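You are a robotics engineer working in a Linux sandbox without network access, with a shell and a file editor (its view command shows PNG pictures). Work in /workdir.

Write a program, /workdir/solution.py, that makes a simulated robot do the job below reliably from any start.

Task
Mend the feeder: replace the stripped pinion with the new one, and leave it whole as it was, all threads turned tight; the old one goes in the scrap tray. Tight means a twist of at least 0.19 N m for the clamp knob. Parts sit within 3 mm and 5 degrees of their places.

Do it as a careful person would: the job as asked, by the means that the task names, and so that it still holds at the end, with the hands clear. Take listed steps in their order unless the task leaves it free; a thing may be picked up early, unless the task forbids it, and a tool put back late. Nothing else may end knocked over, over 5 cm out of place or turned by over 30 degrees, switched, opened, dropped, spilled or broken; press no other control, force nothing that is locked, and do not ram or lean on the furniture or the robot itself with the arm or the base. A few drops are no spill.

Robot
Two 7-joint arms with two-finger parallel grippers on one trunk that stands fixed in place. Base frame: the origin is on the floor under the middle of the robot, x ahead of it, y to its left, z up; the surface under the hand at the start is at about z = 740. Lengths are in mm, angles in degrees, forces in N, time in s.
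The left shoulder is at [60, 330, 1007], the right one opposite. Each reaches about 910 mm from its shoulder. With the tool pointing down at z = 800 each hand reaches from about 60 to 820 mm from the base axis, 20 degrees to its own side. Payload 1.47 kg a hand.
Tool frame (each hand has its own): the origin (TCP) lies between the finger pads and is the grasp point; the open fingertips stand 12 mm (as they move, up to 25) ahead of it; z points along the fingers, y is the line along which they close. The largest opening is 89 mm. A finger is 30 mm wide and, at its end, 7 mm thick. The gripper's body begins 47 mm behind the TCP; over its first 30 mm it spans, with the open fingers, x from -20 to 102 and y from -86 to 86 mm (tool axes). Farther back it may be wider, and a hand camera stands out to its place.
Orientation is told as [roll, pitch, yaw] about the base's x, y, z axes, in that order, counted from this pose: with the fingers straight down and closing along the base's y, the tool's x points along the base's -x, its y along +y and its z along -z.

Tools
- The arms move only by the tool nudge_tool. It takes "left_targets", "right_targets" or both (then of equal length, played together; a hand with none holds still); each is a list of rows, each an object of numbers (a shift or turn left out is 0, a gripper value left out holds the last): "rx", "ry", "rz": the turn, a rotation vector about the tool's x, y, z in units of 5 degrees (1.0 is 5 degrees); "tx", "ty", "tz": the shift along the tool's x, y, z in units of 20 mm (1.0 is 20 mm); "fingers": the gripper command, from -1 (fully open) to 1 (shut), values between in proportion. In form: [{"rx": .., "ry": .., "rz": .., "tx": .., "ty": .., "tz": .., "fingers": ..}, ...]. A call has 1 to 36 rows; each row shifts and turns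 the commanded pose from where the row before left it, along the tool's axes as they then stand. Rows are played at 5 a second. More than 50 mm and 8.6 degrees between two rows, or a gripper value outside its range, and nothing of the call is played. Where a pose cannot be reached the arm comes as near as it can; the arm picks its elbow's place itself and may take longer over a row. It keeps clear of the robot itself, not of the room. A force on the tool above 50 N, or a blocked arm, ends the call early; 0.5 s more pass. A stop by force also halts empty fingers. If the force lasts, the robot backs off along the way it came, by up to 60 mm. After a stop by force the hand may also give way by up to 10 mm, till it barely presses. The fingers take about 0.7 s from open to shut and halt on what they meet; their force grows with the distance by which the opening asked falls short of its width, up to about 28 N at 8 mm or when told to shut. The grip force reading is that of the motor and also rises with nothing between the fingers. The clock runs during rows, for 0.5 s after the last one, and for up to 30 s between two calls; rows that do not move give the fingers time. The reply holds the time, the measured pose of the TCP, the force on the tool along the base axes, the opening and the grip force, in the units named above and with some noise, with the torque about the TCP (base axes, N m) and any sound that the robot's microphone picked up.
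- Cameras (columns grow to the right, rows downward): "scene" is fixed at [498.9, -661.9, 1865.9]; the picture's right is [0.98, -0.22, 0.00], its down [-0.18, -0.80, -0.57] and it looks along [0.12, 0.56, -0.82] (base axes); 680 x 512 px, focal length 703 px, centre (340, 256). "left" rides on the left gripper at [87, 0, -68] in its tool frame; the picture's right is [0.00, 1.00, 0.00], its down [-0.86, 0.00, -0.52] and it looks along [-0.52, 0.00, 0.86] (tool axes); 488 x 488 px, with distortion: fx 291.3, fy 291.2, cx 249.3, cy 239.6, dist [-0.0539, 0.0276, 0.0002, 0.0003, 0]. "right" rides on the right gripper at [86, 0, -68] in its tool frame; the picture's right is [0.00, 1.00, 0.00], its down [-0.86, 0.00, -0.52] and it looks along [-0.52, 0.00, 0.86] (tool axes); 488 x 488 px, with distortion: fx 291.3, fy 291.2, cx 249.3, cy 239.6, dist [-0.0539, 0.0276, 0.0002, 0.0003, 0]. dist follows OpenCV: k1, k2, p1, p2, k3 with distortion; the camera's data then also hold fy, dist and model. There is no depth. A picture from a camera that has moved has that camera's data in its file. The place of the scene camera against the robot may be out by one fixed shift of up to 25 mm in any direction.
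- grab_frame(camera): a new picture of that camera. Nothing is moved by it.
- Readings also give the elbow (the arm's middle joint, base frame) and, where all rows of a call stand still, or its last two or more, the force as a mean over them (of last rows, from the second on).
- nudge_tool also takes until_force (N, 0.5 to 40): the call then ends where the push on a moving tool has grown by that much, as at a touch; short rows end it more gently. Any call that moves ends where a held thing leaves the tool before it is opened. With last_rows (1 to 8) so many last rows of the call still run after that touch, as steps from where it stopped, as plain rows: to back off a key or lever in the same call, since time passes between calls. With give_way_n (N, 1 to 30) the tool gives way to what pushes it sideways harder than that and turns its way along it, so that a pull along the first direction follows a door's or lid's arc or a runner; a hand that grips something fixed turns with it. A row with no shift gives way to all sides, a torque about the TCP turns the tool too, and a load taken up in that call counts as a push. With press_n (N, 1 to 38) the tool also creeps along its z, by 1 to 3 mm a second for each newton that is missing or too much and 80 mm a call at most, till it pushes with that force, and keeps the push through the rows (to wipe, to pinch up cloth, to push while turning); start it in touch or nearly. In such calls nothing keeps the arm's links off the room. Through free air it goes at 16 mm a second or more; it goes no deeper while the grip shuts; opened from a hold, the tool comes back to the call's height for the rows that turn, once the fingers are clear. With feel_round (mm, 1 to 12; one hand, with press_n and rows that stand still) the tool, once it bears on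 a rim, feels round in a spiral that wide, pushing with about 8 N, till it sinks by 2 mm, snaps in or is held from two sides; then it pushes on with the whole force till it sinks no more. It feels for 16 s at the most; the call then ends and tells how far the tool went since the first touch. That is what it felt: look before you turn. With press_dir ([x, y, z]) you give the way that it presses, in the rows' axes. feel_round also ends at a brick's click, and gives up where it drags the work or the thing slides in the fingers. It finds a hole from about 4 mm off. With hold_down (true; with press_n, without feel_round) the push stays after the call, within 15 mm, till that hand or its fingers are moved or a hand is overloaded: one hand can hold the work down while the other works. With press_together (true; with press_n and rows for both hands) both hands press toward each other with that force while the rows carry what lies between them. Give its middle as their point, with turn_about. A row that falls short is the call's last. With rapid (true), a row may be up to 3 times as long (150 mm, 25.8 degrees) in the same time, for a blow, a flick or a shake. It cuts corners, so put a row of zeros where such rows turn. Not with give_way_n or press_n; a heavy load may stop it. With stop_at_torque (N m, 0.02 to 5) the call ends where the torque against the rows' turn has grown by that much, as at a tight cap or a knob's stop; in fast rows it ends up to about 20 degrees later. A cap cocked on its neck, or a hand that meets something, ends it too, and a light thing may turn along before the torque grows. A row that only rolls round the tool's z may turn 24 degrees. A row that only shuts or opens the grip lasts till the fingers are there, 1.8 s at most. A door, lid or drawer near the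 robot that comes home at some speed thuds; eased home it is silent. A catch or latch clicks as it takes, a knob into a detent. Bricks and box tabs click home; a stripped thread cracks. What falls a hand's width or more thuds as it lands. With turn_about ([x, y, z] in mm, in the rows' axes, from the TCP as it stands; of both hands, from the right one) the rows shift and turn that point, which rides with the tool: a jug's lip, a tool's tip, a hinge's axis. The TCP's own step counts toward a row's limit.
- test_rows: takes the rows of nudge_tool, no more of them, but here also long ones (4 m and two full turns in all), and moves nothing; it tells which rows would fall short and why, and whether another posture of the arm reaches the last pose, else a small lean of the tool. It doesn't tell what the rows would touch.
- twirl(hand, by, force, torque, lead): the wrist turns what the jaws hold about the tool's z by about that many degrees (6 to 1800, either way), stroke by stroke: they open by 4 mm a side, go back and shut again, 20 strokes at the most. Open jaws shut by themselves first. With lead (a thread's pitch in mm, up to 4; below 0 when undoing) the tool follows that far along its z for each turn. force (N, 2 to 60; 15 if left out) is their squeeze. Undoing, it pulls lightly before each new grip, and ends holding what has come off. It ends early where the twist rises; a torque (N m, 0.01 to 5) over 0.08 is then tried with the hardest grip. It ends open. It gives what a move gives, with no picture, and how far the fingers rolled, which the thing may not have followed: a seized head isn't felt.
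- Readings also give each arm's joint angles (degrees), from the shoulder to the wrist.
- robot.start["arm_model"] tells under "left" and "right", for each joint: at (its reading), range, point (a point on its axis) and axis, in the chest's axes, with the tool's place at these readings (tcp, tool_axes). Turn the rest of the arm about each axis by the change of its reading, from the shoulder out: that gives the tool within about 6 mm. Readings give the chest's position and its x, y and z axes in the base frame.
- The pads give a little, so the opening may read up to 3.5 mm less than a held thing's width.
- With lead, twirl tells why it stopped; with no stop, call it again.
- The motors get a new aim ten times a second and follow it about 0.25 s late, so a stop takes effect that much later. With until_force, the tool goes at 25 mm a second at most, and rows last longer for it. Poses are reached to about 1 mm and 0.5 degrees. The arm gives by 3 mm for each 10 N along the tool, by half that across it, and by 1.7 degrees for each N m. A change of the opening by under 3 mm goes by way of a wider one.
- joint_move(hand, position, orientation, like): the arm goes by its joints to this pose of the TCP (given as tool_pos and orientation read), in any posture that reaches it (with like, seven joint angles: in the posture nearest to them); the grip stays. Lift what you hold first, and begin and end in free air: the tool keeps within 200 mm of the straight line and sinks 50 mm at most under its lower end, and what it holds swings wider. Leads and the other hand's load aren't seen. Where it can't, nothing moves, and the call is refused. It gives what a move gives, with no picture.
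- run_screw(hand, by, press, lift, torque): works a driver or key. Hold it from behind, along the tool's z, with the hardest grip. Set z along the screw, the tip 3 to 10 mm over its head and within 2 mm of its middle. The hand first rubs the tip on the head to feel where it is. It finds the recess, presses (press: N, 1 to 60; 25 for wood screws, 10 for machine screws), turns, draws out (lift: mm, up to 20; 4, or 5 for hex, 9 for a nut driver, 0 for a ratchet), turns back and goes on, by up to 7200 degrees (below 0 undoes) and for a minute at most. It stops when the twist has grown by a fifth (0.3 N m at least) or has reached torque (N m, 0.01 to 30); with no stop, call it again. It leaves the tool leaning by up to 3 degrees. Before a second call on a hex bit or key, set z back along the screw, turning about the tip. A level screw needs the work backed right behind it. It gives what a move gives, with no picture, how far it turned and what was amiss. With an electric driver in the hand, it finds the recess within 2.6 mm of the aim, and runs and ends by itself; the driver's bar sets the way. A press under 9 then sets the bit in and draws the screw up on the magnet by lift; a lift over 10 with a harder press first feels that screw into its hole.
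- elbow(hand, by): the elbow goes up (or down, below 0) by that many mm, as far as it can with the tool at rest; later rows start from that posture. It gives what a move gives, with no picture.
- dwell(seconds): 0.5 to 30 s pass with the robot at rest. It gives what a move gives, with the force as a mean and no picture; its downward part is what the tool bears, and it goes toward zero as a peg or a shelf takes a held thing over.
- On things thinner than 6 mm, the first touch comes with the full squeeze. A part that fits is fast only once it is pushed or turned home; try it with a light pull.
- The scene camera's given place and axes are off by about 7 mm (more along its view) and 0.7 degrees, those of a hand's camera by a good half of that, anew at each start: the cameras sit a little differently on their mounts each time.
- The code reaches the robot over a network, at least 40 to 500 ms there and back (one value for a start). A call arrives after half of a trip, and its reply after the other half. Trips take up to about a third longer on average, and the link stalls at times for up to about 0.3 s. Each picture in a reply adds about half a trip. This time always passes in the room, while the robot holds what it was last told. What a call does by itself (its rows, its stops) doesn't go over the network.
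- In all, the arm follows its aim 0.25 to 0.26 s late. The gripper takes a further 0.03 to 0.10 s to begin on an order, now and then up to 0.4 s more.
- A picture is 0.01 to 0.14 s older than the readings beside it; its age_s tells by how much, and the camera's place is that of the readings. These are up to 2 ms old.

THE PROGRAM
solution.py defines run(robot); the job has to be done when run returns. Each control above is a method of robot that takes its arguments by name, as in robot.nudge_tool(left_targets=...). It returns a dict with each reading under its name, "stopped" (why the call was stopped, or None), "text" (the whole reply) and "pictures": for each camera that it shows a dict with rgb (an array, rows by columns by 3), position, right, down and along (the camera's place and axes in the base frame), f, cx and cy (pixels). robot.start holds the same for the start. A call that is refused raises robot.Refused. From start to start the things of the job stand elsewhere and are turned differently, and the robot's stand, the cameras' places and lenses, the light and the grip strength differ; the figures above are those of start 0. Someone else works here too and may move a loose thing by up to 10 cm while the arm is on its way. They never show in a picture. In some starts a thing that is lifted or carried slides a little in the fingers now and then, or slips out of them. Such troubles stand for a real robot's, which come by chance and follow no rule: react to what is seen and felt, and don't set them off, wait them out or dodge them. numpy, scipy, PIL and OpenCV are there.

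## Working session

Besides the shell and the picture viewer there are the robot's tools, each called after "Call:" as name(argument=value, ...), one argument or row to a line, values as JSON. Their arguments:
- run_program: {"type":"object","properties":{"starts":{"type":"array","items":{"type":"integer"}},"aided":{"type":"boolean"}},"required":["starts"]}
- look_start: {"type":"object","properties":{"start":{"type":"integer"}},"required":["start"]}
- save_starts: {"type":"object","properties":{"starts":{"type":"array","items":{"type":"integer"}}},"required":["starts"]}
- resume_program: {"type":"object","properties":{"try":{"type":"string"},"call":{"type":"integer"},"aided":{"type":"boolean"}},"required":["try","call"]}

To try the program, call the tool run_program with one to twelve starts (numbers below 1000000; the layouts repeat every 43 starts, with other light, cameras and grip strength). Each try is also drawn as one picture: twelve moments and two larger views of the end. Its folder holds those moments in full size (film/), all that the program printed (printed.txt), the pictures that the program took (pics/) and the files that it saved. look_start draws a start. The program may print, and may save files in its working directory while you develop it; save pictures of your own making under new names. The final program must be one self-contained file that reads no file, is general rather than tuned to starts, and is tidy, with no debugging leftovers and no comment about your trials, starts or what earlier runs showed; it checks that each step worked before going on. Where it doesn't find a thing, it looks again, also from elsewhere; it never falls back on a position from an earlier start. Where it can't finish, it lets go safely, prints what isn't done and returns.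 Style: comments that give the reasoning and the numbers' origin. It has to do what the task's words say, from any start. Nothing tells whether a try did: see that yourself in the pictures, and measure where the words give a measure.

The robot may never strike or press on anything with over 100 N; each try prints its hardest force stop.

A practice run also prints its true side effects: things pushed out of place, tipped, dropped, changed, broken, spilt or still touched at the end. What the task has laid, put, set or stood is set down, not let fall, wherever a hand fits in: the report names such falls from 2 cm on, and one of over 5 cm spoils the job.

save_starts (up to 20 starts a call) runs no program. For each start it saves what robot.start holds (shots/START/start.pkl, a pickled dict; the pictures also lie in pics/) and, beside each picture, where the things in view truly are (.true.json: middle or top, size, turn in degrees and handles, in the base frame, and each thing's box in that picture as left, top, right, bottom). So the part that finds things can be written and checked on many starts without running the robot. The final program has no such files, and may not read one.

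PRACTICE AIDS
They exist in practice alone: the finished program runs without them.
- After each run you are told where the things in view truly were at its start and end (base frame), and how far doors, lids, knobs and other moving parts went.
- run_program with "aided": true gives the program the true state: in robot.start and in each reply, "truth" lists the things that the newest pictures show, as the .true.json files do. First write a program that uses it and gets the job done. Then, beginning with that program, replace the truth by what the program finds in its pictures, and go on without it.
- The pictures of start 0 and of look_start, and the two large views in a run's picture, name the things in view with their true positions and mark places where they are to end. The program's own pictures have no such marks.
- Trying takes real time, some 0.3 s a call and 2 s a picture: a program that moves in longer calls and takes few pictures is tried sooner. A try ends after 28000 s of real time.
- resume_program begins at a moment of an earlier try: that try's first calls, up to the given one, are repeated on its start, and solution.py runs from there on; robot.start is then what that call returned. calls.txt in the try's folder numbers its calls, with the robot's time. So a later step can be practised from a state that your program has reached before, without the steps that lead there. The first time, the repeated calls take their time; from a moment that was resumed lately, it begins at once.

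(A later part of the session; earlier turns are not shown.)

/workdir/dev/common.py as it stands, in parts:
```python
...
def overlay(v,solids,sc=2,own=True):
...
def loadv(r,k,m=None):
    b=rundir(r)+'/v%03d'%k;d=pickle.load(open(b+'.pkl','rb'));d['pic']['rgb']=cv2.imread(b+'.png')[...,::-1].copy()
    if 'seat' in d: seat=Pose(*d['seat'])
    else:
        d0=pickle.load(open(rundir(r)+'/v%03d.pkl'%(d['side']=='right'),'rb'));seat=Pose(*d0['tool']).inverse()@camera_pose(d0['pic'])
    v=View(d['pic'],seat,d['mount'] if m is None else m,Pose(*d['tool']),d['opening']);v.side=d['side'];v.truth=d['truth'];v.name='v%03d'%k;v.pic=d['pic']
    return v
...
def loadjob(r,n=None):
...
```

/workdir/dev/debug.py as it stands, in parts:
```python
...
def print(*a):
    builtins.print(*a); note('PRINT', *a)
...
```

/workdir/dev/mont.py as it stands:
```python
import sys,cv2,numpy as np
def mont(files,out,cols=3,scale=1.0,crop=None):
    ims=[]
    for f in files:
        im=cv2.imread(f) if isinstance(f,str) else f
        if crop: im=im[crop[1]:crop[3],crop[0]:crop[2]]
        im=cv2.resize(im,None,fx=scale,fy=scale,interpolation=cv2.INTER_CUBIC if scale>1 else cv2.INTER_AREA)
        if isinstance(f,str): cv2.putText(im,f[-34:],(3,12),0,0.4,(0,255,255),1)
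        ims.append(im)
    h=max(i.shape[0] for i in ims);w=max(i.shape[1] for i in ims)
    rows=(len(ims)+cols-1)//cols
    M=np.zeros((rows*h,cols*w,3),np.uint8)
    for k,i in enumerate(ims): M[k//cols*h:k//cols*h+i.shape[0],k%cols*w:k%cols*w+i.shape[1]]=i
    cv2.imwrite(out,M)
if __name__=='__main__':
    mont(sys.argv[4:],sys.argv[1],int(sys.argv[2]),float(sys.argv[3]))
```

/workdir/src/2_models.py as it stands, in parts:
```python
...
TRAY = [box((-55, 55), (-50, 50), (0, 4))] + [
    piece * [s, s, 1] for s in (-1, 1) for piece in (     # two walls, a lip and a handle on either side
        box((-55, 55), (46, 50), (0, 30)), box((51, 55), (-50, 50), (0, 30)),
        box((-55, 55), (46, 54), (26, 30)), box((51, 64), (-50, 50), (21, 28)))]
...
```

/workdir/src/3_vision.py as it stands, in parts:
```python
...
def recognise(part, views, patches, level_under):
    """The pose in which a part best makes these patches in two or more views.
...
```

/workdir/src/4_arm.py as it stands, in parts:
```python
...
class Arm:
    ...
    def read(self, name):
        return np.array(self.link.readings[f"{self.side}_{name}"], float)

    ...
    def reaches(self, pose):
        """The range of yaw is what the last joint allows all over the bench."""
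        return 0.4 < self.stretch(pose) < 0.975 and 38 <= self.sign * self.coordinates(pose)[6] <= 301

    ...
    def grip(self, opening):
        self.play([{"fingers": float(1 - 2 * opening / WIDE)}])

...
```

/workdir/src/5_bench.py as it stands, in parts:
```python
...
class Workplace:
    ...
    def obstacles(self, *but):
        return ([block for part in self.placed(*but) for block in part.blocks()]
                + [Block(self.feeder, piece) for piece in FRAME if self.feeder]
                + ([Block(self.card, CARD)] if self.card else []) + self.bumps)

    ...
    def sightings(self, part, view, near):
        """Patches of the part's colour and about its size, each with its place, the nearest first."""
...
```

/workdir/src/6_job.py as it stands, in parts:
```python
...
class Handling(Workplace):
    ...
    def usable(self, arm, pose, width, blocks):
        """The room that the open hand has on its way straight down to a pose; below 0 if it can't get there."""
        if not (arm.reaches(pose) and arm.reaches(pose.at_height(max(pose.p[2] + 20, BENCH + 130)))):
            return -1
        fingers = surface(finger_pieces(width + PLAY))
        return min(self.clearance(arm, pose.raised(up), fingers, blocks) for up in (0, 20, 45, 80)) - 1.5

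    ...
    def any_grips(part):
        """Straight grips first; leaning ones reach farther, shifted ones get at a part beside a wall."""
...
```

```bash
cd /workdir && grep -B1 'met something' runs/018_start[68]/trace.txt | grep nudge | cut -c20-190; sed -n '/^\[203/,/^\[300/p' runs/018_start13/log.txt | grep 'in hand\|set down\|plan' | head -6| cut -c1-280;  grep -A4 '^\[202' runs/016_start2/log.txt | grep 'in hand' | cut -c1-280; sed -n '/^24[4-9] \|^25[0-3] /p' runs/018_start13/trace.txt | cut -c1-150; cd dev; python3 - <<'E'
from common import *
job=loadjob((18,21),200)
V=[v for v in (loadv((18,21),k) for k in range(40,50)) if any('new' in t['name'] and t['centre'][1]==-124 for t in v.truth or [] if 'centre' in t)]
print([v.name for v in V])
P=np.array([592,-124,752.])
V=V[1:3];job.new.known=False
sc,l,p=recognise(job.new,V,[job.sightings(job.new,v,P)[0][1] for v in V],job.level_under)
job.new.pose=p;job.new.known=True
bl=job.obstacles(job.new)
r=sorted(((round(job.usable(a,*job.new.grip(y,pi,s),bl),1),a.side,round(y),pi,s) for _,y,pi,s in job.any_grips(job.new) for a in job.arms if a.reaches(job.new.grip(y,pi,s)[0])),reverse=True)
print(r[:8])
L=open('../runs/018_start13/log.txt').read()
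ks=[int(k) for k in re.findall(r'in hand v(\d+) new',L)][:1]
mont([overlay(v,[(job.new.pieces,p),(TRAY,job.tray.pose)],1) for v in V]+[overlay(loadv((18,13),k+d),[],1) for k in ks for d in (-1,0)],'m1.png',4)
E
```

```text
ce.txt-171 655.7 nudge r targ=4 forc=6 [660.8,30.4,844.7] [-0.2,10.1,179.9] [0.1,0.3,1.5] [0.03,-0.01,-0.03] 32.5 0.0 J [37, 47, -7, 71, 0, 53, 33] stopped in row 4 (right
ce.txt-161 680.7 nudge r targ=4 forc=6 [660.6,80.6,844.6] [-0.4,10.2,179.9] [-0.6,-0.5,0.9] [0.02,0.01,-0.02] 31.8 0.0 J [21, 58, 29, 56, -34, 64, 50] stopped in row 4 (ri
[203 800s] plan new pinion 210 left [523.6    1.7  773.13   0.     0.    -0.   195.72] [464.86 -12.99 775.05  -0.    -0.     0.    45.72]
[217 838s]    in hand v039 new pinion open 34.3 share 0.46 moved [-1.03 -0.   -0.85] [-0.    8.79 -7.04] | prior true ([459.0, -13.0, 800.0], 106.0, 104) err [ 0.7 -1.3 -0.6] yaw 12.4 tilt 102.4 | fit err [ 1.4 -0.6  0.3] yaw 20.9 tilt 95.8
[219 844s] set down new pinion -2.2
[234 868s] plan new pinion 35 left [466.55 -13.77 772.72  -0.     0.     0.   181.37] [471.82 -79.84 775.09  -0.     0.     0.   181.37]
[247 890s]    in hand v045 new pinion open 26.1 share 0.94 moved [-0.46 -0.    0.01] [0.   0.53 1.92] | prior true ([466.0, -80.0, 801.0], 106.0, 103) err [ 0.  -0.4 -0.1] yaw 13.4 tilt 102.9 | fit err [-0.4 -0.4 -0.1] yaw 11.4 tilt 103.4
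[249 897s] set down new pinion -2.8
[213 748s]    in hand v039 new pinion open 26.1 share 0.72 moved [-2.55 -0.    1.19] [-0.   -7.78  0.48] | prior true ([500.0, 63.0, 803.0], 140.0, 27) err [-0.1 -0.8  0.1] yaw -3.2 tilt 28.6 | fit err [0.6 2.  0.3] yaw -3.6 tilt 20.8
244 886.7 nudge l targ=8 forc=12 n=3 [466.3,-14.0,799.9] [-0.1,0.1,-179.0] [-0.1,0.7,-0.7] [0.01,-0.01,-0.01] 26.1 25.0 J [17, 27, 25, 113, -16, 43, 5
245 888.9 nudge l targ=6 [473.4,-80.3,820.9] [-0.2,-0.1,-178.5] [0.0,-0.1,-1.2] [-0.01,0.0,0.02] 26.1 24.7 J [24, 34, 24, 99, -17, 52, 57] 
246 890.4 dwell l seco=0.5 [473.4,-80.3,821.2] [-0.2,-0.1,-178.5] [0.4,0.6,0.1] [-0.01,-0.01,0.0] 26.1 25.1 J [24, 34, 24, 99, -17, 51, 57] 
247 pic left v045
248 893.9 nudge l targ=8 forc=3.5 [472.7,-79.7,782.7] [0.0,0.3,-178.6] [1.0,0.8,0.0] [0.03,-0.07,0.02] 26.1 25.1 J [25, 37, 22, 100, -19, 46, 58] 
249 896.8 nudge l targ=12 forc=3 [472.9,-80.3,772.1] [0.0,0.3,-178.6] [1.1,-0.5,0.1] [-0.02,0.01,-0.01] 26.1 24.9 J [26, 38, 22, 100, -19, 45, 59] sto
250 898.1 nudge l targ=1 [472.9,-80.2,772.0] [0.0,0.3,-178.6] [0.0,0.3,0.5] [-0.01,-0.04,-0.03] 38.8 0.1 J [26, 38, 22, 100, -19, 45, 59] 
251 900.0 nudge l targ=4 [472.6,-79.9,787.6] [0.0,0.4,-178.5] [0.7,-0.6,-0.2] [0.02,-0.01,0.01] 38.8 0.0 J [25, 36, 23, 100, -19, 47, 58] 
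252 901.1 nudge l targ=1 [472.0,-78.5,816.1] [0.0,0.3,-178.6] [0.0,0.9,-1.5] [-0.06,-0.01,-0.01] 38.8 0.0 J [25, 33, 24, 100, -17, 50, 57] 
253 904.0 nudge l targ=8 [512.9,-72.2,946.2] [-0.1,-0.5,-165.0] [1.2,-0.7,0.1] [-0.01,0.01,0.02] 38.8 0.0 J [25, 30, 22, 83, -11, 70, 63] 
['v045', 'v046', 'v047', 'v048', 'v049']
recognise new pinion ['v046', 'v047'] [(0, np.float64(740.0), np.float64(0.3), np.float64(0.7)), (90, np.float64(740.0), np.float64(0.52), np.float64(0.86)), (90, np.float64(740.0), np.float64(0.34), np.float64(0.79)), (112, np.float64(740.0), np.float64(0.62), np.float64(0.84)), (112, np.float64(740.0), np.float64(0.36), np.float64(0.79)), (180, np.float64(740.0), np.float64(0.27), np.float64(0.74))]
recognise new pinion ['v046', 'v047'] [(14, np.float64(738.4), np.float64(0.31), np.float64(0.77)), (88, np.float64(736.8), np.float64(0.56), np.float64(0.88)), (85, np.float64(735.9), np.float64(0.4), np.float64(0.82)), (108, np.float64(737.9), np.float64(0.88), np.float64(0.89)), (104, np.float64(736.5), np.float64(0.36), np.float64(0.81)), (172, np.float64(735.4), np.float64(0.36), np.float64(0.79))]
[(np.float64(-0.8), 'right', 178, 0, -8), (-1, 'left', 298, 0, 8), (-1, 'left', 283, 0, 8), (-1, 'left', 268, 0, 8), (-1, 'left', 253, 0, 8), (-1, 'left', 238, 10, 0), (-1, 'left', 238, 0, 8), (-1, 'left', 223, -15, 0)]
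```

View /workdir/dev/m1.png

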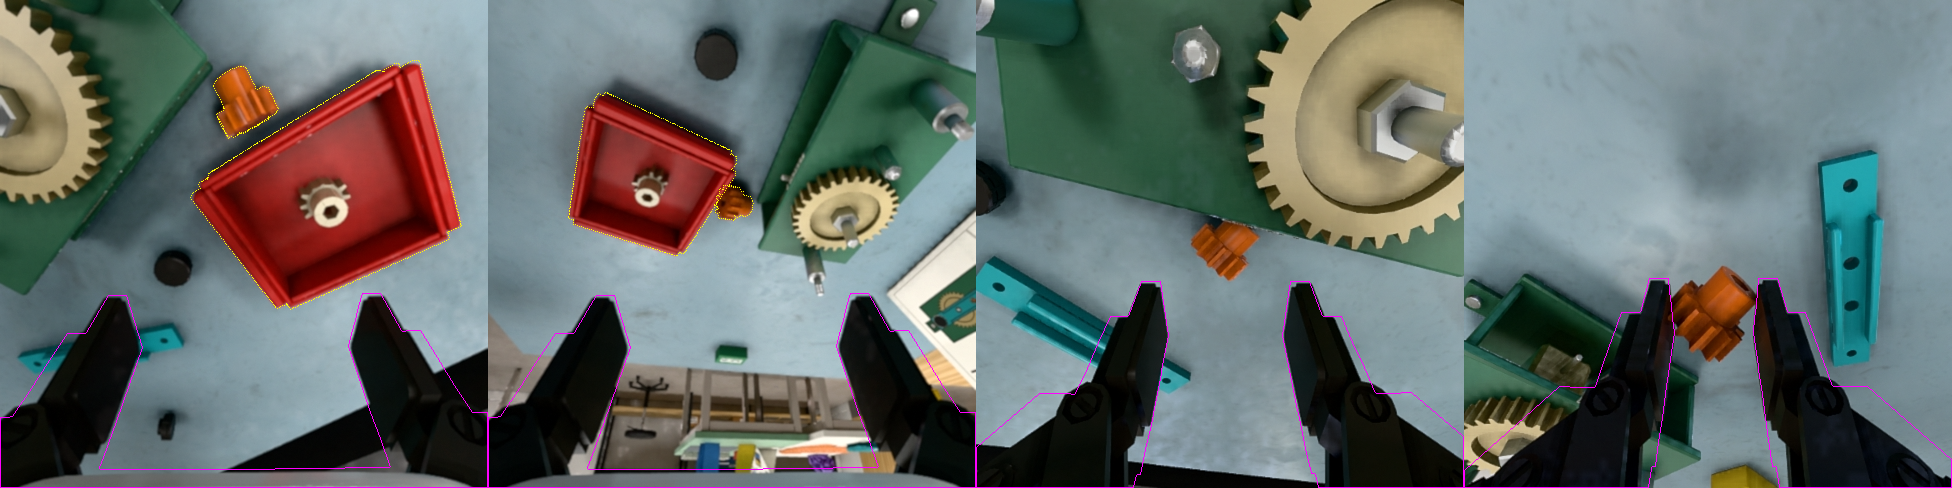

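```bash
cd /workdir && wc -l src/*.py dev/* && cat src/1_head.py src/2_models.py
```

```text
    105 src/1_head.py
    144 src/2_models.py
    287 src/3_vision.py
    134 src/4_arm.py
    332 src/5_bench.py
    525 src/6_job.py
     29 dev/ba.py
      4 dev/build.sh
     14 dev/col.py
     44 dev/common.py
     71 dev/debug.py
     50 dev/exp.py
     11 dev/lay.py
     83 dev/lib0.py
   5706 dev/m1.png
  21331 dev/m2.png
      9 dev/mnt.py
     16 dev/mont.py
     14 dev/mounts.pkl
      3 dev/rec.sh
     17 dev/rect.py
      4 dev/show.py
      8 dev/sub.py
     15 dev/t1.py
     23 dev/t10.py
     29 dev/t11.py
     60 dev/t2.py
      8 dev/t3.py
     12 dev/t4.py
     26 dev/t5.py
     22 dev/t6.py
     10 dev/t7.py
     15 dev/t8.py
     11 dev/t9.py
     22 dev/x_drop.py
     25 dev/x_tray.py
  29219 total
"""Mend the feeder: knobs off, bridge off, pinion changed, bridge on, knobs tight.

Lengths are in mm, angles in degrees, forces in N.  Sizes of the parts were
measured in rectified close-ups; sizes of the robot come from its description.
Everything is located by fitting solid models to outlines in the hand cameras.
"""
import contextlib
import itertools
import re

import cv2
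import numpy as np
from scipy.ndimage import maximum_filter1d
from scipy.optimize import least_squares
from scipy.spatial.transform import Rotation

BENCH = 740.0
UP = np.array([0.0, 0.0, 1.0])


class Trouble(Exception):
    """A step did not work."""


# ---------------------------------------------------------------- geometry

def turn(vector):
    """Rotation matrix of a rotation vector."""
    return cv2.Rodrigues(np.radians(np.asarray(vector, float)))[0]


def turn_of(matrix):
    return Rotation.from_matrix(matrix).as_rotvec(degrees=True)


def spin(angle):
    return turn([0, 0, angle])


def wrap(angle, period=360.0):
    return (angle + period / 2) % period - period / 2


def heading(vector):
    return np.degrees(np.arctan2(vector[1], vector[0]))


def norm(vectors):
    return np.linalg.norm(vectors, axis=-1)


class Pose:
    """A frame: its origin p and its axes, the columns of R."""

    def __init__(self, p=(0, 0, 0), R=np.eye(3)):
        self.p, self.R = np.array(p, float), np.array(R, float)

    def __call__(self, points):
        return np.asarray(points, float) @ self.R.T + self.p

    def __matmul__(self, other):
        return Pose(self(other.p), self.R @ other.R)

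    def inverse(self):
        return Pose(-self.p @ self.R, self.R.T)

    def shifted(self, by):
        return Pose(self.p + by, self.R)

    def raised(self, by):
        return self.shifted(by * UP)

    def at_height(self, z):
        return self.raised(z - self.p[2])

    @property
    def yaw(self):
        return heading(self.R[:, 0])

    @property
    def tilt(self):
        return np.degrees(np.arccos(np.clip(self.R[2, 2], -1, 1)))


def prism(outline, low, high):
    return np.array([[x, y, z] for z in (low, high) for x, y in outline], float)


def box(x, y, z):
    return np.array(list(itertools.product(x, y, z)), float)


def circle(radius, count=24):
    angles = np.arange(count) * 2 * np.pi / count
    return radius * np.c_[np.cos(angles), np.sin(angles)]


def gear(teeth, root, tip, root_width, tip_width, low, high):
    """Convex pieces of a spur gear with a tooth along x."""
    tooth = prism([(r, s * w / 2) for r, w in ((root - 0.5, root_width), (tip, tip_width))
                   for s in (-1, 1)], low, high)
    return ([prism(circle(root, 2 * teeth), low, high)]
            + [tooth @ spin(360 * k / teeth).T for k in range(teeth)])


def surface(pieces, spacing=7.0):
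    """Points that fill convex pieces, for tests of clearance."""
    points = [np.linspace(a, b, int(norm(b - a) / spacing) + 2)
              for piece in pieces for a, b in itertools.combinations(piece, 2)]
    points = np.concatenate(list(pieces) + points)
    return points[np.unique(np.round(points / spacing), axis=0, return_index=True)[1]]


class Block:
    """An obstacle: the box round some points of a frame."""

    def __init__(self, pose, points):
        low, high = np.min(points, 0), np.max(points, 0)
        self.local, self.half = (pose @ Pose((low + high) / 2)).inverse(), (high - low) / 2

    def distance(self, points):
        out = abs(self.local(points)) - self.half
        return norm(np.maximum(out, 0)) + np.minimum(out.max(-1), 0)


# ---------------------------------------------------------------- models

FINGERS_DOWN = np.diag([-1.0, 1.0, -1.0])
WIDE = 89.0
TIP = 25.0    # fingertips ahead of the TCP, at openings up to 34 mm


def finger_pieces(opening):
    """Convex pieces of both fingers in the tool frame."""
    tip = np.interp(opening, [34, 45, 60, 89], [TIP, 23.7, 21.3, 12])
    inner = opening / 2
    finger = [box((-15, 15), (inner, inner + 7), (tip - 50, tip)),
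              box((-15, 15), (inner, inner + 13), (tip - 50, tip - 18)),
              np.r_[box((-15, 15), (inner + 1, inner + 22), (tip - 44,)),
                    box((-15, 15), (inner + 1, 60 + 0.3 * opening), (-68,))]]
    return finger + [piece * [1, -1, 1] for piece in finger]


PALM = box((-21, 27), (-50, 50), (-60, -47))
# Gripper body, wrist, the box on its back, the camera and its bracket.
HAND = surface([np.r_[box((-21, 21), (-42, 42), (-47,)), box((-42, 42), (-52, 52), (-160,))],
                prism(circle(58, 8), -310, -160), box((-60, -25), (-28, 28), (-145, -82)),
                box((72, 116), (-18, 18), (-105, -57)),
                np.r_[box((75, 100), (-8, 8), (-90,)), box((30, 50), (-8, 8), (-150,))]], 12.0)

# The feeder's frame lies on the bench under its middle, x from the wheel towards the pinion.
DECK = 58.0           # top of the deck, where the pinion sits
POSTS = 88.0          # shoulders of the posts, where the bridge sits
CLAMP = 95.0          # top of the bridge's plate, where the knobs sit
STUDS = (66.0, -66.0)
SHAFT = 30.0
AXLE = -17.25         # 47.25 from the shaft: 12 and 30 teeth of module 2.25
HOUSING = [box((-79, 79), (-41.5, 41.5), (54, 57.7)), box((-74.6, 74.6), (-41.7, 41.7), (0, 3)),
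           box((-72, 72), (-38, 38), (2, 55))]
WHEEL = gear(30, 31.3, 35.5, 4.3, 1.7, 59.2, 70.1)

# The frame of a loose part lies in the middle of its underside.
PINION = gear(12, 11.2, 15.2, 3.5, 1.7, 0, 12) + [prism(circle(9.5), 0, 26)]
KNOB = [np.r_[prism(circle(13.1), 5, 15), prism(circle(12), 5, 16)], prism(circle(7.5, 12), 0, 6)]
BRIDGE = [box((-79, 79), (-13, 13), (0, 7))] + [box((-47.5, 47.5), (9 * s, 13 * s), (0, 16)) for s in (-1, 1)]
TRAY = [box((-55, 55), (-50, 50), (0, 4))] + [
    piece * [s, s, 1] for s in (-1, 1) for piece in (     # two walls, a lip and a handle on either side
        box((-55, 55), (46, 50), (0, 30)), box((51, 55), (-50, 50), (0, 30)),
        box((-55, 55), (46, 54), (26, 30)), box((51, 64), (-50, 50), (21, 28)))]

# Boxes round all that is fixed on the feeder: housing, feet, wheel, axle, shaft, posts and studs.
FRAME = ([box((-79, 79), (-42, 42), (0, DECK)), box((-96, 96), (-14, 14), (0, 8))]
         + [box((-34, 34), (-13, 13), (DECK, 70)) @ spin(a).T + [AXLE, 0, 0] for a in range(0, 180, 45)]
         + [box((x - r, x + r), (-r, r), (DECK, top)) for x, r, top in
            [(AXLE, 5, 100), (SHAFT, 4, 82)] + [(x, *size) for x in STUDS for size in ((7, POSTS), (3, 102))]])

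# A leaflet is a card 420 wide that leans back by about 28 degrees; its frame lies in the middle of its foot.
CARD = box((0, 150), (-215, 215), (-80, 310))
CARD_LEAN = Pose(R=turn([0, 28, 0]))


class Part:
    """A loose thing: its model, and where it is thought to be.

    period: the turn about its axis after which it fits, and can be gripped, as before.
    rests:  the tilts in which it can lie on the bench.
    bands:  the heights between which it is gripped when it stands, and when it has fallen over.
    """

    def __init__(self, name, pieces, colour, period, rests=(0,), bands=None):
        self.name, self.pieces, self.colour = name, pieces, colour
        self.period, self.rests, self.bands = period, rests, bands
        self.corners = np.concatenate(pieces)
        self.points = surface(pieces)
        self.size = np.ptp(self.corners, axis=0)
        self.middle = self.size[2] / 2 * UP
        self.round = period < 180
        self.pose, self.seat = None, None
        self.known = False      # False while pose is only the place where it was last seen

    def solid(self, pose=None):
        return [(pose or self.pose)(piece) for piece in self.pieces]

    def blocks(self):
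        return [Block(self.pose, piece) for piece in ([self.corners] if self.round else self.pieces)]

    def bottom(self, pose=None):
        return (pose or self.pose)(self.corners)[:, 2].min()

    def resting(self, spot, axes, level=BENCH):
        """The pose with these axes whose middle is over the spot and whose lowest point is on the level."""
        pose = Pose(spot - axes @ self.middle, axes)
        return pose.raised(level - self.bottom(pose))

    def near_seat(self, within):
        return bool(self.seat) and norm(self.pose.p - self.seat.p) < within and self.pose.tilt < 2 * within

    def alike(self, pose):
        return [pose @ Pose(R=spin(angle)) for angle in range(0, 360, self.period)]

    def grip_yaws(self):
        if not self.round:
            return self.pose.yaw + np.array([0, 180])
        if 8 < self.pose.tilt < 172:      # on its side: across the rim
            return heading(self.pose.R[:, 2]) + np.array([0, 180])
        return self.pose.yaw + np.arange(0, 360, self.period)

    def grip(self, yaw, pitch=0, aside=0):
        """The tool's pose for gripping it, and its width between the fingers.

        pitch leans the hand about the line of closing, camera up; aside shifts it along the pads.
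        """
        standing = self.pose.tilt <= 8
        low, high = self.bands[0 if standing else 1]
        axes = spin(yaw) @ FINGERS_DOWN @ turn([0, pitch, 0])
        aim = self.pose((low + high) / 2 * UP)
        between = self.corners[self.corners[:, 2] >= low] if standing else self.corners
        across = (self.pose(between) - aim) @ axes[:, 1]
        # The lower corner of a leaning finger must stay above the floor: first slide the pads, then raise them.
        room = aim[2] - self.bottom() - (low if standing else 2)
        sin, cos = np.sin(np.radians(pitch)), np.cos(np.radians(pitch))
        depth = (high - low) / 2
        if pitch:
            aside -= np.clip((15 * abs(sin) + depth * cos - room) / abs(sin), 0, 9) * np.sign(sin)
        dip = 15 * abs(sin) + aside * sin + depth * cos
        place = aim + axes @ [-aside, (across.min() + across.max()) / 2, depth - TIP]
        return Pose(place, axes).raised(max(0, dip - room)), np.ptp(across)
```

```bash
cd /workdir && cat src/3_vision.py src/4_arm.py
```

```text
# ---------------------------------------------------------------- pictures

BENCH_RGB = np.array([130.0, 150.0, 157.0])   # pictures are balanced to make the bench this colour

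# Ranges of hue, saturation and value in a balanced picture: first the plain colour, then how it
# looks in glare or in the red glow of the tray.
COLOURS = {
    "green": [((115, 168), (0.22, 1), (12, 255))],
    "teal": [((176, 200), (0.48, 1), (35, 400)), ((174, 191), (0.25, 1), (135, 400))],
    "orange": [((9, 32), (0.55, 1), (28, 400)), ((8, 28), (0.3, 1), (150, 400))],
    "red": [((-25, 7), (0.45, 1), (30, 400)), ((-25, 7), (0.25, 1), (130, 400))],
    "beige": [((29, 70), (0.10, 0.55), (35, 400)), ((14, 60), (0.2, 0.9), (30, 400))],
    "pale": [((25, 60), (0.12, 0.3), (50, 400))],
    "brass": [((28, 85), (0.15, 1), (18, 400))],
    "black": [((0, 360), (0, 1), (0, 24)), ((0, 360), (0, 0.28), (0, 42)), ((-140, 100), (0, 0.28), (0, 75)),
              ((0, 360), (0, 0.09), (0, 75)), ((-10, 60), (0, 0.78), (0, 42)), ((-20, 70), (0, 0.12), (0, 125))],
    "paper": [((-25, 110), (0.025, 0.22), (95, 400))],
    "bench": [((150, 250), (0.02, 0.45), (50, 400))],
}


def has_colour(rgb, name, shades=None):
    hue, sat, value = np.moveaxis(cv2.cvtColor(rgb, cv2.COLOR_RGB2HSV), -1, 0)
    return np.any([((hue - h0) % 360 <= h1 - h0) & (sat >= s0) & (sat <= s1) & (value >= v0) & (value <= v1)
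                   for (h0, h1), (s0, s1), (v0, v1) in COLOURS[name][:shades]], axis=0)


def sample(image, pixels):
    """Values of an image at a 2-D array of places; 0 outside it."""
    pixels = np.clip(pixels, -9, 4000).astype(np.float32)
    return cv2.remap(image, pixels, None, cv2.INTER_LINEAR)


def camera_pose(picture):
    u, _, v = np.linalg.svd(np.array([picture[k] for k in ("right", "down", "along")]).T)
    return Pose(picture["position"], u @ v)


class View:
    """One picture of a hand camera.

    mount is that camera's error on its mount (shift, then turn, in its own
    axes); the array is shared by all its views and corrected in place.
    """

    def __init__(self, picture, seat, mount, tool, opening):
        self.mount, self.tool, self.opening = mount, tool, opening
        self.nominal = tool @ seat
        self.focal = np.array([picture["f"], picture.get("fy", picture["f"])])
        self.centre = np.array([picture["cx"], picture["cy"]])
        self.dist = np.array(picture.get("dist", np.zeros(5)), float)
        self.rgb = picture["rgb"].astype(np.float32)
        self.shape = self.rgb.shape[:2]
        red, green, blue = self.rgb.reshape(-1, 3).T
        bench = (green > 75) & (red > 0.72 * green) & (red < 0.97 * green) & (blue > 0.92 * green)
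        if bench.mean() > 0.05:
            self.rgb *= BENCH_RGB / np.median(self.rgb.reshape(-1, 3)[bench], axis=0)
        self.smooth = cv2.GaussianBlur(self.rgb, (0, 0), 0.8)
        self.find_hand()

    def find_hand(self):
        """Marks the pixels that the hand itself covers."""
        self.own = self.draw([self.tool(piece) for piece in finger_pieces(self.opening) + [PALM]])
        self.masks = {}

    def camera(self):
        return self.nominal @ Pose(self.mount[:3], turn(self.mount[3:]))

    def flat(self, points):
        """Undistorted image coordinates at unit focal length."""
        local = self.camera().inverse()(points)
        return local[..., :2] / np.maximum(local[..., 2:], 5.0)

    def distort(self, flat):
        r2 = np.minimum((flat ** 2).sum(-1, keepdims=True), 2.0)
        k1, k2, p1, p2, k3 = self.dist
        bent = (flat * (1 + r2 * (k1 + r2 * (k2 + r2 * k3)))
                + 2 * flat[..., :1] * flat[..., 1:] * [p1, p2] + (r2 + 2 * flat ** 2) * [p2, p1])
        return bent * self.focal + self.centre

    def project(self, points):
        return self.distort(self.flat(points))

    def on_level(self, pixels, z):
        """Where the rays of these pixels meet the height z."""
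        pixels = np.asarray(pixels, float)
        flat = (pixels - self.centre) / self.focal
        for _ in range(5):
            flat = flat + (pixels - self.distort(flat)) / self.focal
        camera = self.camera()
        rays = np.concatenate([flat, np.ones_like(flat[..., :1])], -1) @ camera.R.T
        return camera.p + rays * (z - camera.p[2]) / np.minimum(rays[..., 2:], -1e-3)

    def clear(self, pixels):
        """Which pixels are in the picture and not behind the hand itself."""
        col, row = np.moveaxis(np.round(pixels).astype(int), -1, 0)
        inside = (col > 1) & (row > 1) & (col < self.shape[1] - 2) & (row < self.shape[0] - 2)
        return inside & ~self.own[row * inside, col * inside]

    def mask(self, colour):
        if colour not in self.masks:
            self.masks[colour] = has_colour(self.smooth, colour) & ~self.own
        return self.masks[colour]

    def draw(self, pieces, margin=0):
        """Mask of the pixels that convex pieces cover, or come within a margin of."""
        mask = np.zeros(self.shape, np.uint8)
        for piece in pieces:
            hull = cv2.convexHull(self.flat(piece).astype(np.float32))[:, 0]
            share = np.linspace(0, 1, 4, endpoint=False)[:, None]
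            rim = hull[:, None] + share * (np.roll(hull, -1, 0) - hull)[:, None]
            pixels = np.clip(self.distort(rim.reshape(-1, 2)), -3000, 3000)
            cv2.fillPoly(mask, [np.round(8 * pixels).astype(np.int32)], 1, shift=3)
        return cv2.dilate(mask, np.ones((2 * margin + 1,) * 2)) > 0

    def outline(self, pieces, pose):
        """Points of a solid (its own frame) on its outline, and the outward normals in the picture."""
        points, normals, hulls = [], [], []
        for piece in pieces:
            flat = self.flat(pose(piece)) * self.focal
            order = cv2.convexHull(flat.astype(np.float32), returnPoints=False)[:, 0]
            following = np.roll(order, -1)
            sides = flat[following] - flat[order]
            lengths = norm(sides) + 1e-9
            outward = sides[:, ::-1] * [1, -1] / lengths[:, None]
            ends = np.cumsum(lengths)
            along = np.arange(1.0, ends[-1], max(2.0, ends[-1] / 250))
            side = np.searchsorted(ends, along)
            share = ((ends[side] - along) / lengths[side])[:, None]
            points.append(share * piece[order[side]] + (1 - share) * piece[following[side]])
            normals.append(outward[side])
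            hulls.append((outward, (outward * flat[order]).sum(1)))
        points, normals = np.concatenate(points), np.concatenate(normals)
        beside = self.flat(pose(points)) * self.focal + 1.5 * normals
        free = np.all([(beside @ n.T - d).max(1) > 0 for n, d in hulls], axis=0)
        return points[free], normals[free]

    def edges(self, pieces, pose, colour, reach, any_edge):
        """Pairs outline points with the nearest place, within reach pixels, where the colour ends.

        With any_edge, another sharp edge will do where glare has taken the colour away.
        Gives the points, their normals, those places, and the share of the visible outline that found one.
        """
        points, normals = self.outline(pieces, pose)
        pixels = self.project(pose(points))
        seen = self.clear(pixels) & self.clear(pixels + 4 * normals)
        points, normals, pixels = points[seen], normals[seen], pixels[seen]
        if not len(points):
            return points, normals, pixels, 0.0
        steps = np.arange(-reach - 1.5, reach + 1.6, 0.5)
        profile = sample(self.smooth, pixels[:, None] + steps[:, None] * normals[:, None])
        hit, jump = has_colour(profile, colour), norm(profile[:, 5:] - profile[:, :-5])
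        ends = hit[:, :-5] & hit[:, 2:-3] & ~hit[:, 3:-2] & ~hit[:, 5:] & (jump > 10)
        sharp = any_edge & (jump > 18) & (jump == maximum_filter1d(jump, 7))
        sharp[:, [0, -1]] = False
        offsets = steps[2:-3] + 0.25
        doubt = abs(offsets) + np.where(ends, 0, np.where(sharp, reach, np.inf))
        pixels = pixels + offsets[doubt.argmin(1), None] * normals
        # The true edge is where the colours on both sides mix evenly, whatever the thresholds were.
        steps = np.linspace(-2.5, 2.5, 11)
        for _ in range(2):
            profile = sample(self.rgb, pixels[:, None] + steps[:, None] * normals[:, None])
            contrast = profile[:, 0] - profile[:, -1]
            mix = np.einsum("nkc,nc->nk", profile - profile[:, -1:], contrast) / (norm(contrast) ** 2 + 1)[:, None]
            pixels = pixels + 0.5 * (np.clip(mix, 0, 1).sum(1) - 5.5)[:, None] * normals
        found = (ends | sharp).any(1) & (norm(contrast) > 18)
        return points[found], normals[found], pixels[found], found.mean()


def fit(scene, start, spread, reaches, any_edge=False):
    """Adjusts parameters until the outlines of solids lie on the edges in the pictures.

    scene(parameters) lists (view, pieces, pose, colour).  spread says how far
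    each parameter is expected from start.  Gives the parameters and the share
    of each outline that ends up within about a pixel of an edge.
    """
    start = np.array(start, float)
    values = np.r_[start, 0.0]       # the last one takes up the even swelling of outlines by blur
    for reach in reaches:
        pairs = [view.edges(*solid, reach, any_edge) for view, *solid in scene(values[:-1])]

        def misfits(v):
            return [((view.project(pose(points)) - pixels) * normals).sum(1) + v[-1]
                    for (view, _, pose, _), (points, normals, pixels, _) in zip(scene(v[:-1]), pairs)]

        values = least_squares(lambda v: np.concatenate(misfits(v) + [(v[:-1] - start) / spread, 6 * v[-1:]]),
                               values, loss="soft_l1", f_scale=reach / 8, max_nfev=12).x
    shares = [pair[3] * np.mean(abs(gap) < 1.2) if len(gap) else 0.0 for gap, pair in zip(misfits(values), pairs)]
    return values[:-1], np.array(shares)


def refine(part, pose, views, spread, reaches=(8, 4, 2), axes=np.eye(3)):
    """Fits a part's pose.  spread: the shifts along the axes and turns about them that are likely; 0 holds one."""
    free = np.flatnonzero(spread[:5 if part.pieces is KNOB else 6])      # a knob looks the same at any yaw
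    middle = pose(part.middle)

    def moved(values):
        change = np.zeros(6)
        change[free] = values
        turned = turn(axes @ change[3:]) @ pose.R
        return Pose(middle + axes @ change[:3] - turned @ part.middle, turned)

    values, shares = fit(lambda v: [(view, part.pieces, moved(v), part.colour) for view in views],
                         np.zeros(len(free)), np.array(spread, float)[free], reaches, any_edge=True)
    return moved(values), shares.mean()


def blobs(mask):
    """The connected patches of a mask, without specks and thin lines."""
    mask = cv2.morphologyEx(mask.astype(np.uint8), cv2.MORPH_OPEN, np.ones((3, 3)))
    count, labels, stats, _ = cv2.connectedComponentsWithStats(cv2.morphologyEx(mask, cv2.MORPH_CLOSE, np.ones((5, 5))))
    return [labels == k for k in range(1, count) if stats[k, cv2.CC_STAT_AREA] > 60]


def pixels_of(mask):
    return cv2.findNonZero(mask.astype(np.uint8))[:, 0] if mask.any() else np.zeros((1, 2))


def overlap(first, second):
    return np.count_nonzero(first & second) / max(np.count_nonzero(first | second), 1)


def triangulate(views, pixels):
    """The point nearest to the rays of one pixel in each view."""
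    origins = np.array([view.camera().p for view in views])
    rays = np.array([view.on_level(pixel, BENCH) for view, pixel in zip(views, pixels)]) - origins
    across = np.eye(3) - rays[:, None] * rays[:, :, None] / norm(rays)[:, None, None] ** 2
    return np.linalg.lstsq(across.sum(0), np.einsum("nij,nj->i", across, origins), rcond=None)[0]


def recognise(part, views, patches, level_under):
    """The pose in which a part best makes these patches in two or more views.

    Gives how well it does (0 to 1), its lead over the best pose that is another way up, and the pose.
    """
    centres = [pixels_of(patch).mean(0) for patch in patches]

    def shapes(pose):
        return [view.draw(part.solid(pose)) & ~view.own for view in views]

    def likeness(pose):
        return np.mean([overlap(shape, patch) for shape, patch in zip(shapes(pose), patches)])

    def centred(axes):
        middle = triangulate(views, centres)
        drawn = shapes(Pose(middle - axes @ part.middle, axes))
        middle = triangulate(views, [view.project(middle) + centre - pixels_of(shape).mean(0)
                                     for view, centre, shape in zip(views, centres, drawn)])
        return Pose(middle - axes @ part.middle, axes)

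    guesses = []
    for tilt in part.rests:
        yaws = np.arange(0, 30, 6) if part.round and tilt % 180 == 0 else np.arange(0, 180, 10)
        for half in (0, 180)[:2 if tilt % 180 else 1]:
            guesses.append(max((centred(spin(yaw + half) @ turn([tilt, 0, 0])) for yaw in yaws), key=likeness))

    def best(starts, spread):
        fits = [refine(part, pose, views, spread, (12, 6, 3, 2)) for pose in starts]
        note("recognise", part.name, [v.name for v in views], [(round(p.tilt), round(part.bottom(p), 1), round(s, 2), round(likeness(p), 2)) for p, s in fits])
        fits = [((share + likeness(pose)) / 2, pose) for pose, share in fits]
        score, pose = max(fits, key=lambda result: result[0])
        rivals = [other for other, rival in fits if rival.R[:, 2] @ pose.R[:, 2] < 0.8]
        return score, score - max(rivals, default=0), pose

    # Resting on the level below it, its height and tilt are given, which tells top from bottom.
    # Only if that fits clearly worse is it taken to lie on something else.
    level = level_under(triangulate(views, centres))
    result = best([part.resting(g(part.middle), g.R, level) for g in guesses], (9, 9, 0, 0, 0, 15))
    if result[0] < 0.85 and len(part.rests) > 1:
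        free = best(guesses, (9, 9, 9, 9, 9, 15))
        if free[0] > result[0] + 0.08 and part.bottom(free[2]) > BENCH - 3:
            return free
    return result


def with_bore_aligned(pose, views):
    """The teeth repeat every 30 degrees, the hexagon every 60: turns a pinion's frame so that x meets a corner.

    On a circle between the bore's flats (4.2 mm) and corners (4.85 mm), the corners are the dark places.
    """
    ring = np.c_[circle(4.5, 72), np.full(72, 26.0)]
    wave = np.cos(6 * np.arctan2(ring[:, 1], ring[:, 0]))
    light = sum(np.log(sample(view.rgb, view.project(pose(ring))[None])[0].sum(1) + 1) @ wave for view in views)
    note("bore", round(light, 2))
    return pose @ Pose(R=spin(30 if light > 0 else 0))


# ---------------------------------------------------------------- arms

OUT_OF_REACH = "out of reach"


def tool_pose(p, yaw, lean=(0, 0, 0)):
    """Fingers down, turned by yaw, then leant about a level axis."""
    return Pose(p, turn(lean) @ spin(yaw) @ FINGERS_DOWN)


def lean_of(axis):
    """The shortest turn from straight up to this axis."""
    side = np.cross(UP, axis)
    return side / (norm(side) + 1e-12) * np.degrees(np.arctan2(norm(side), axis[2]))


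class Link:
    """The robot and its latest readings."""

    def __init__(self, robot):
        self.robot, self.readings = robot, robot.start

    def call(self, control, **arguments):
        try:
            reply = getattr(self.robot, control)(**arguments)
        except self.robot.Refused as refusal:
            raise Trouble(f"{control} was refused: {refusal}")
        if "left_tool_pos" in reply:
            self.readings = reply
        return reply


class Arm:
    def __init__(self, link, side):
        self.link, self.side = link, side
        self.sign = 1 if side == "left" else -1
        self.shoulder = np.array([60.0, 330.0 * self.sign, link.readings["chest position"][2]])
        self.seat = None
        self.mount = np.zeros(6)

    def read(self, name):
        return np.array(self.link.readings[f"{self.side}_{name}"], float)

    @property
    def tool(self):
        turned = Rotation.from_euler("xyz", self.read("orientation"), degrees=True).as_matrix()
        return Pose(self.read("tool_pos"), turned @ FINGERS_DOWN)

    @property
    def opening(self):
        return float(self.read("grip_width"))

    @property
    def swivel(self):
        """How far the elbow has swung to one side."""
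        return abs(self.read("joint angles")[2])

    def coordinates(self, pose=None):
        """Place, lean and yaw of a pose (or the present one), the yaw wound as the last joint is."""
        middle = self.sign * (175 + (0 if pose else self.read("joint angles")[6]))
        pose = pose or self.tool
        lean = lean_of(-pose.R[:, 2])
        yaw = heading((turn(-lean) @ pose.R @ FINGERS_DOWN)[:, 0])
        return np.r_[pose.p, lean, middle + wrap(yaw - middle)]

    def wrist(self, pose):
        """The wrist lies 247 mm behind the TCP and 76 mm aside, on the side that faces the shoulder or the bench."""
        aside = (self.shoulder - pose.p) * [1, 1, 0] @ pose.R
        return pose(np.r_[76 * aside[:2] / (norm(aside[:2]) + 1e-9), -247])

    def stretch(self, pose):
        """Distance from shoulder to wrist as a share of the straight arm (298 + 351 mm)."""
        return norm(self.wrist(pose) - self.shoulder) / 649

    def reaches(self, pose):
        """The range of yaw is what the last joint allows all over the bench."""
        return 0.4 < self.stretch(pose) < 0.975 and 38 <= self.sign * self.coordinates(pose)[6] <= 301

    def play(self, rows, **options):
        """Plays rows; tells why they were stopped, if they were."""
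        for first in range(0, len(rows), 36):
            reply = self.link.call("nudge_tool", **{f"{self.side}_targets": rows[first:first + 36]}, **options)
            if "left the tool" in (reply["stopped"] or ""):
                raise Trouble("a part slipped out of the fingers")
            if reply["stopped"]:
                return reply["stopped"]
            if OUT_OF_REACH in reply["text"]:
                return OUT_OF_REACH
        return None

    def rows(self, poses, step):
        """Rows that lead straight from pose to pose, by at most step mm and 8 degrees each."""
        rows, here = [], self.tool
        for pose in poses:
            change = here.inverse() @ pose
            twist = turn_of(change.R)
            count = int(max(norm(change.p) / step, norm(twist) / 8)) + 1
            for k in range(count):
                values = np.r_[change.p @ turn(twist * k / count) / 20, twist / 5] / count
                rows.append(dict(zip(("tx", "ty", "tz", "rx", "ry", "rz"), values.tolist())))
            here = pose
        return rows

    def move(self, *poses, step=30.0, **options):
        return self.play(self.rows(poses, step), **options)

    def settle(self, pose, within=0.5):
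        """The joints move in jumps of about a millimetre but are read finely: aim again until near."""
        for attempt in range(14):
            here = self.tool
            gap, twist = pose.p - here.p, turn_of(here.R.T @ pose.R)
            near = max(norm(gap[:2]), 0.6 * abs(gap[2]), norm(twist)) < within * max(1, attempt / 7)
            if near or norm(self.read("contact_force")) > 5:
                break
            self.move(Pose(here.p + 0.6 * gap, here.R @ turn(0.5 * twist)))

    def grip(self, opening):
        self.play([{"fingers": float(1 - 2 * opening / WIDE)}])

    def rest(self, seconds=0.5):
        """Stands still and gives the mean force on the tool."""
        self.link.call("dwell", seconds=seconds)
        return self.read("contact_force")

    def look(self):
        self.rest()      # so that the picture and the readings tell of the same pose
        return self.view(self.link.call("grab_frame", camera=self.side))

    def view(self, reply):
        picture = reply["pictures"][self.side]
        self.seat = self.seat or self.tool.inverse() @ camera_pose(picture)
        return View(picture, self.seat, self.mount, self.tool, self.opening)
```

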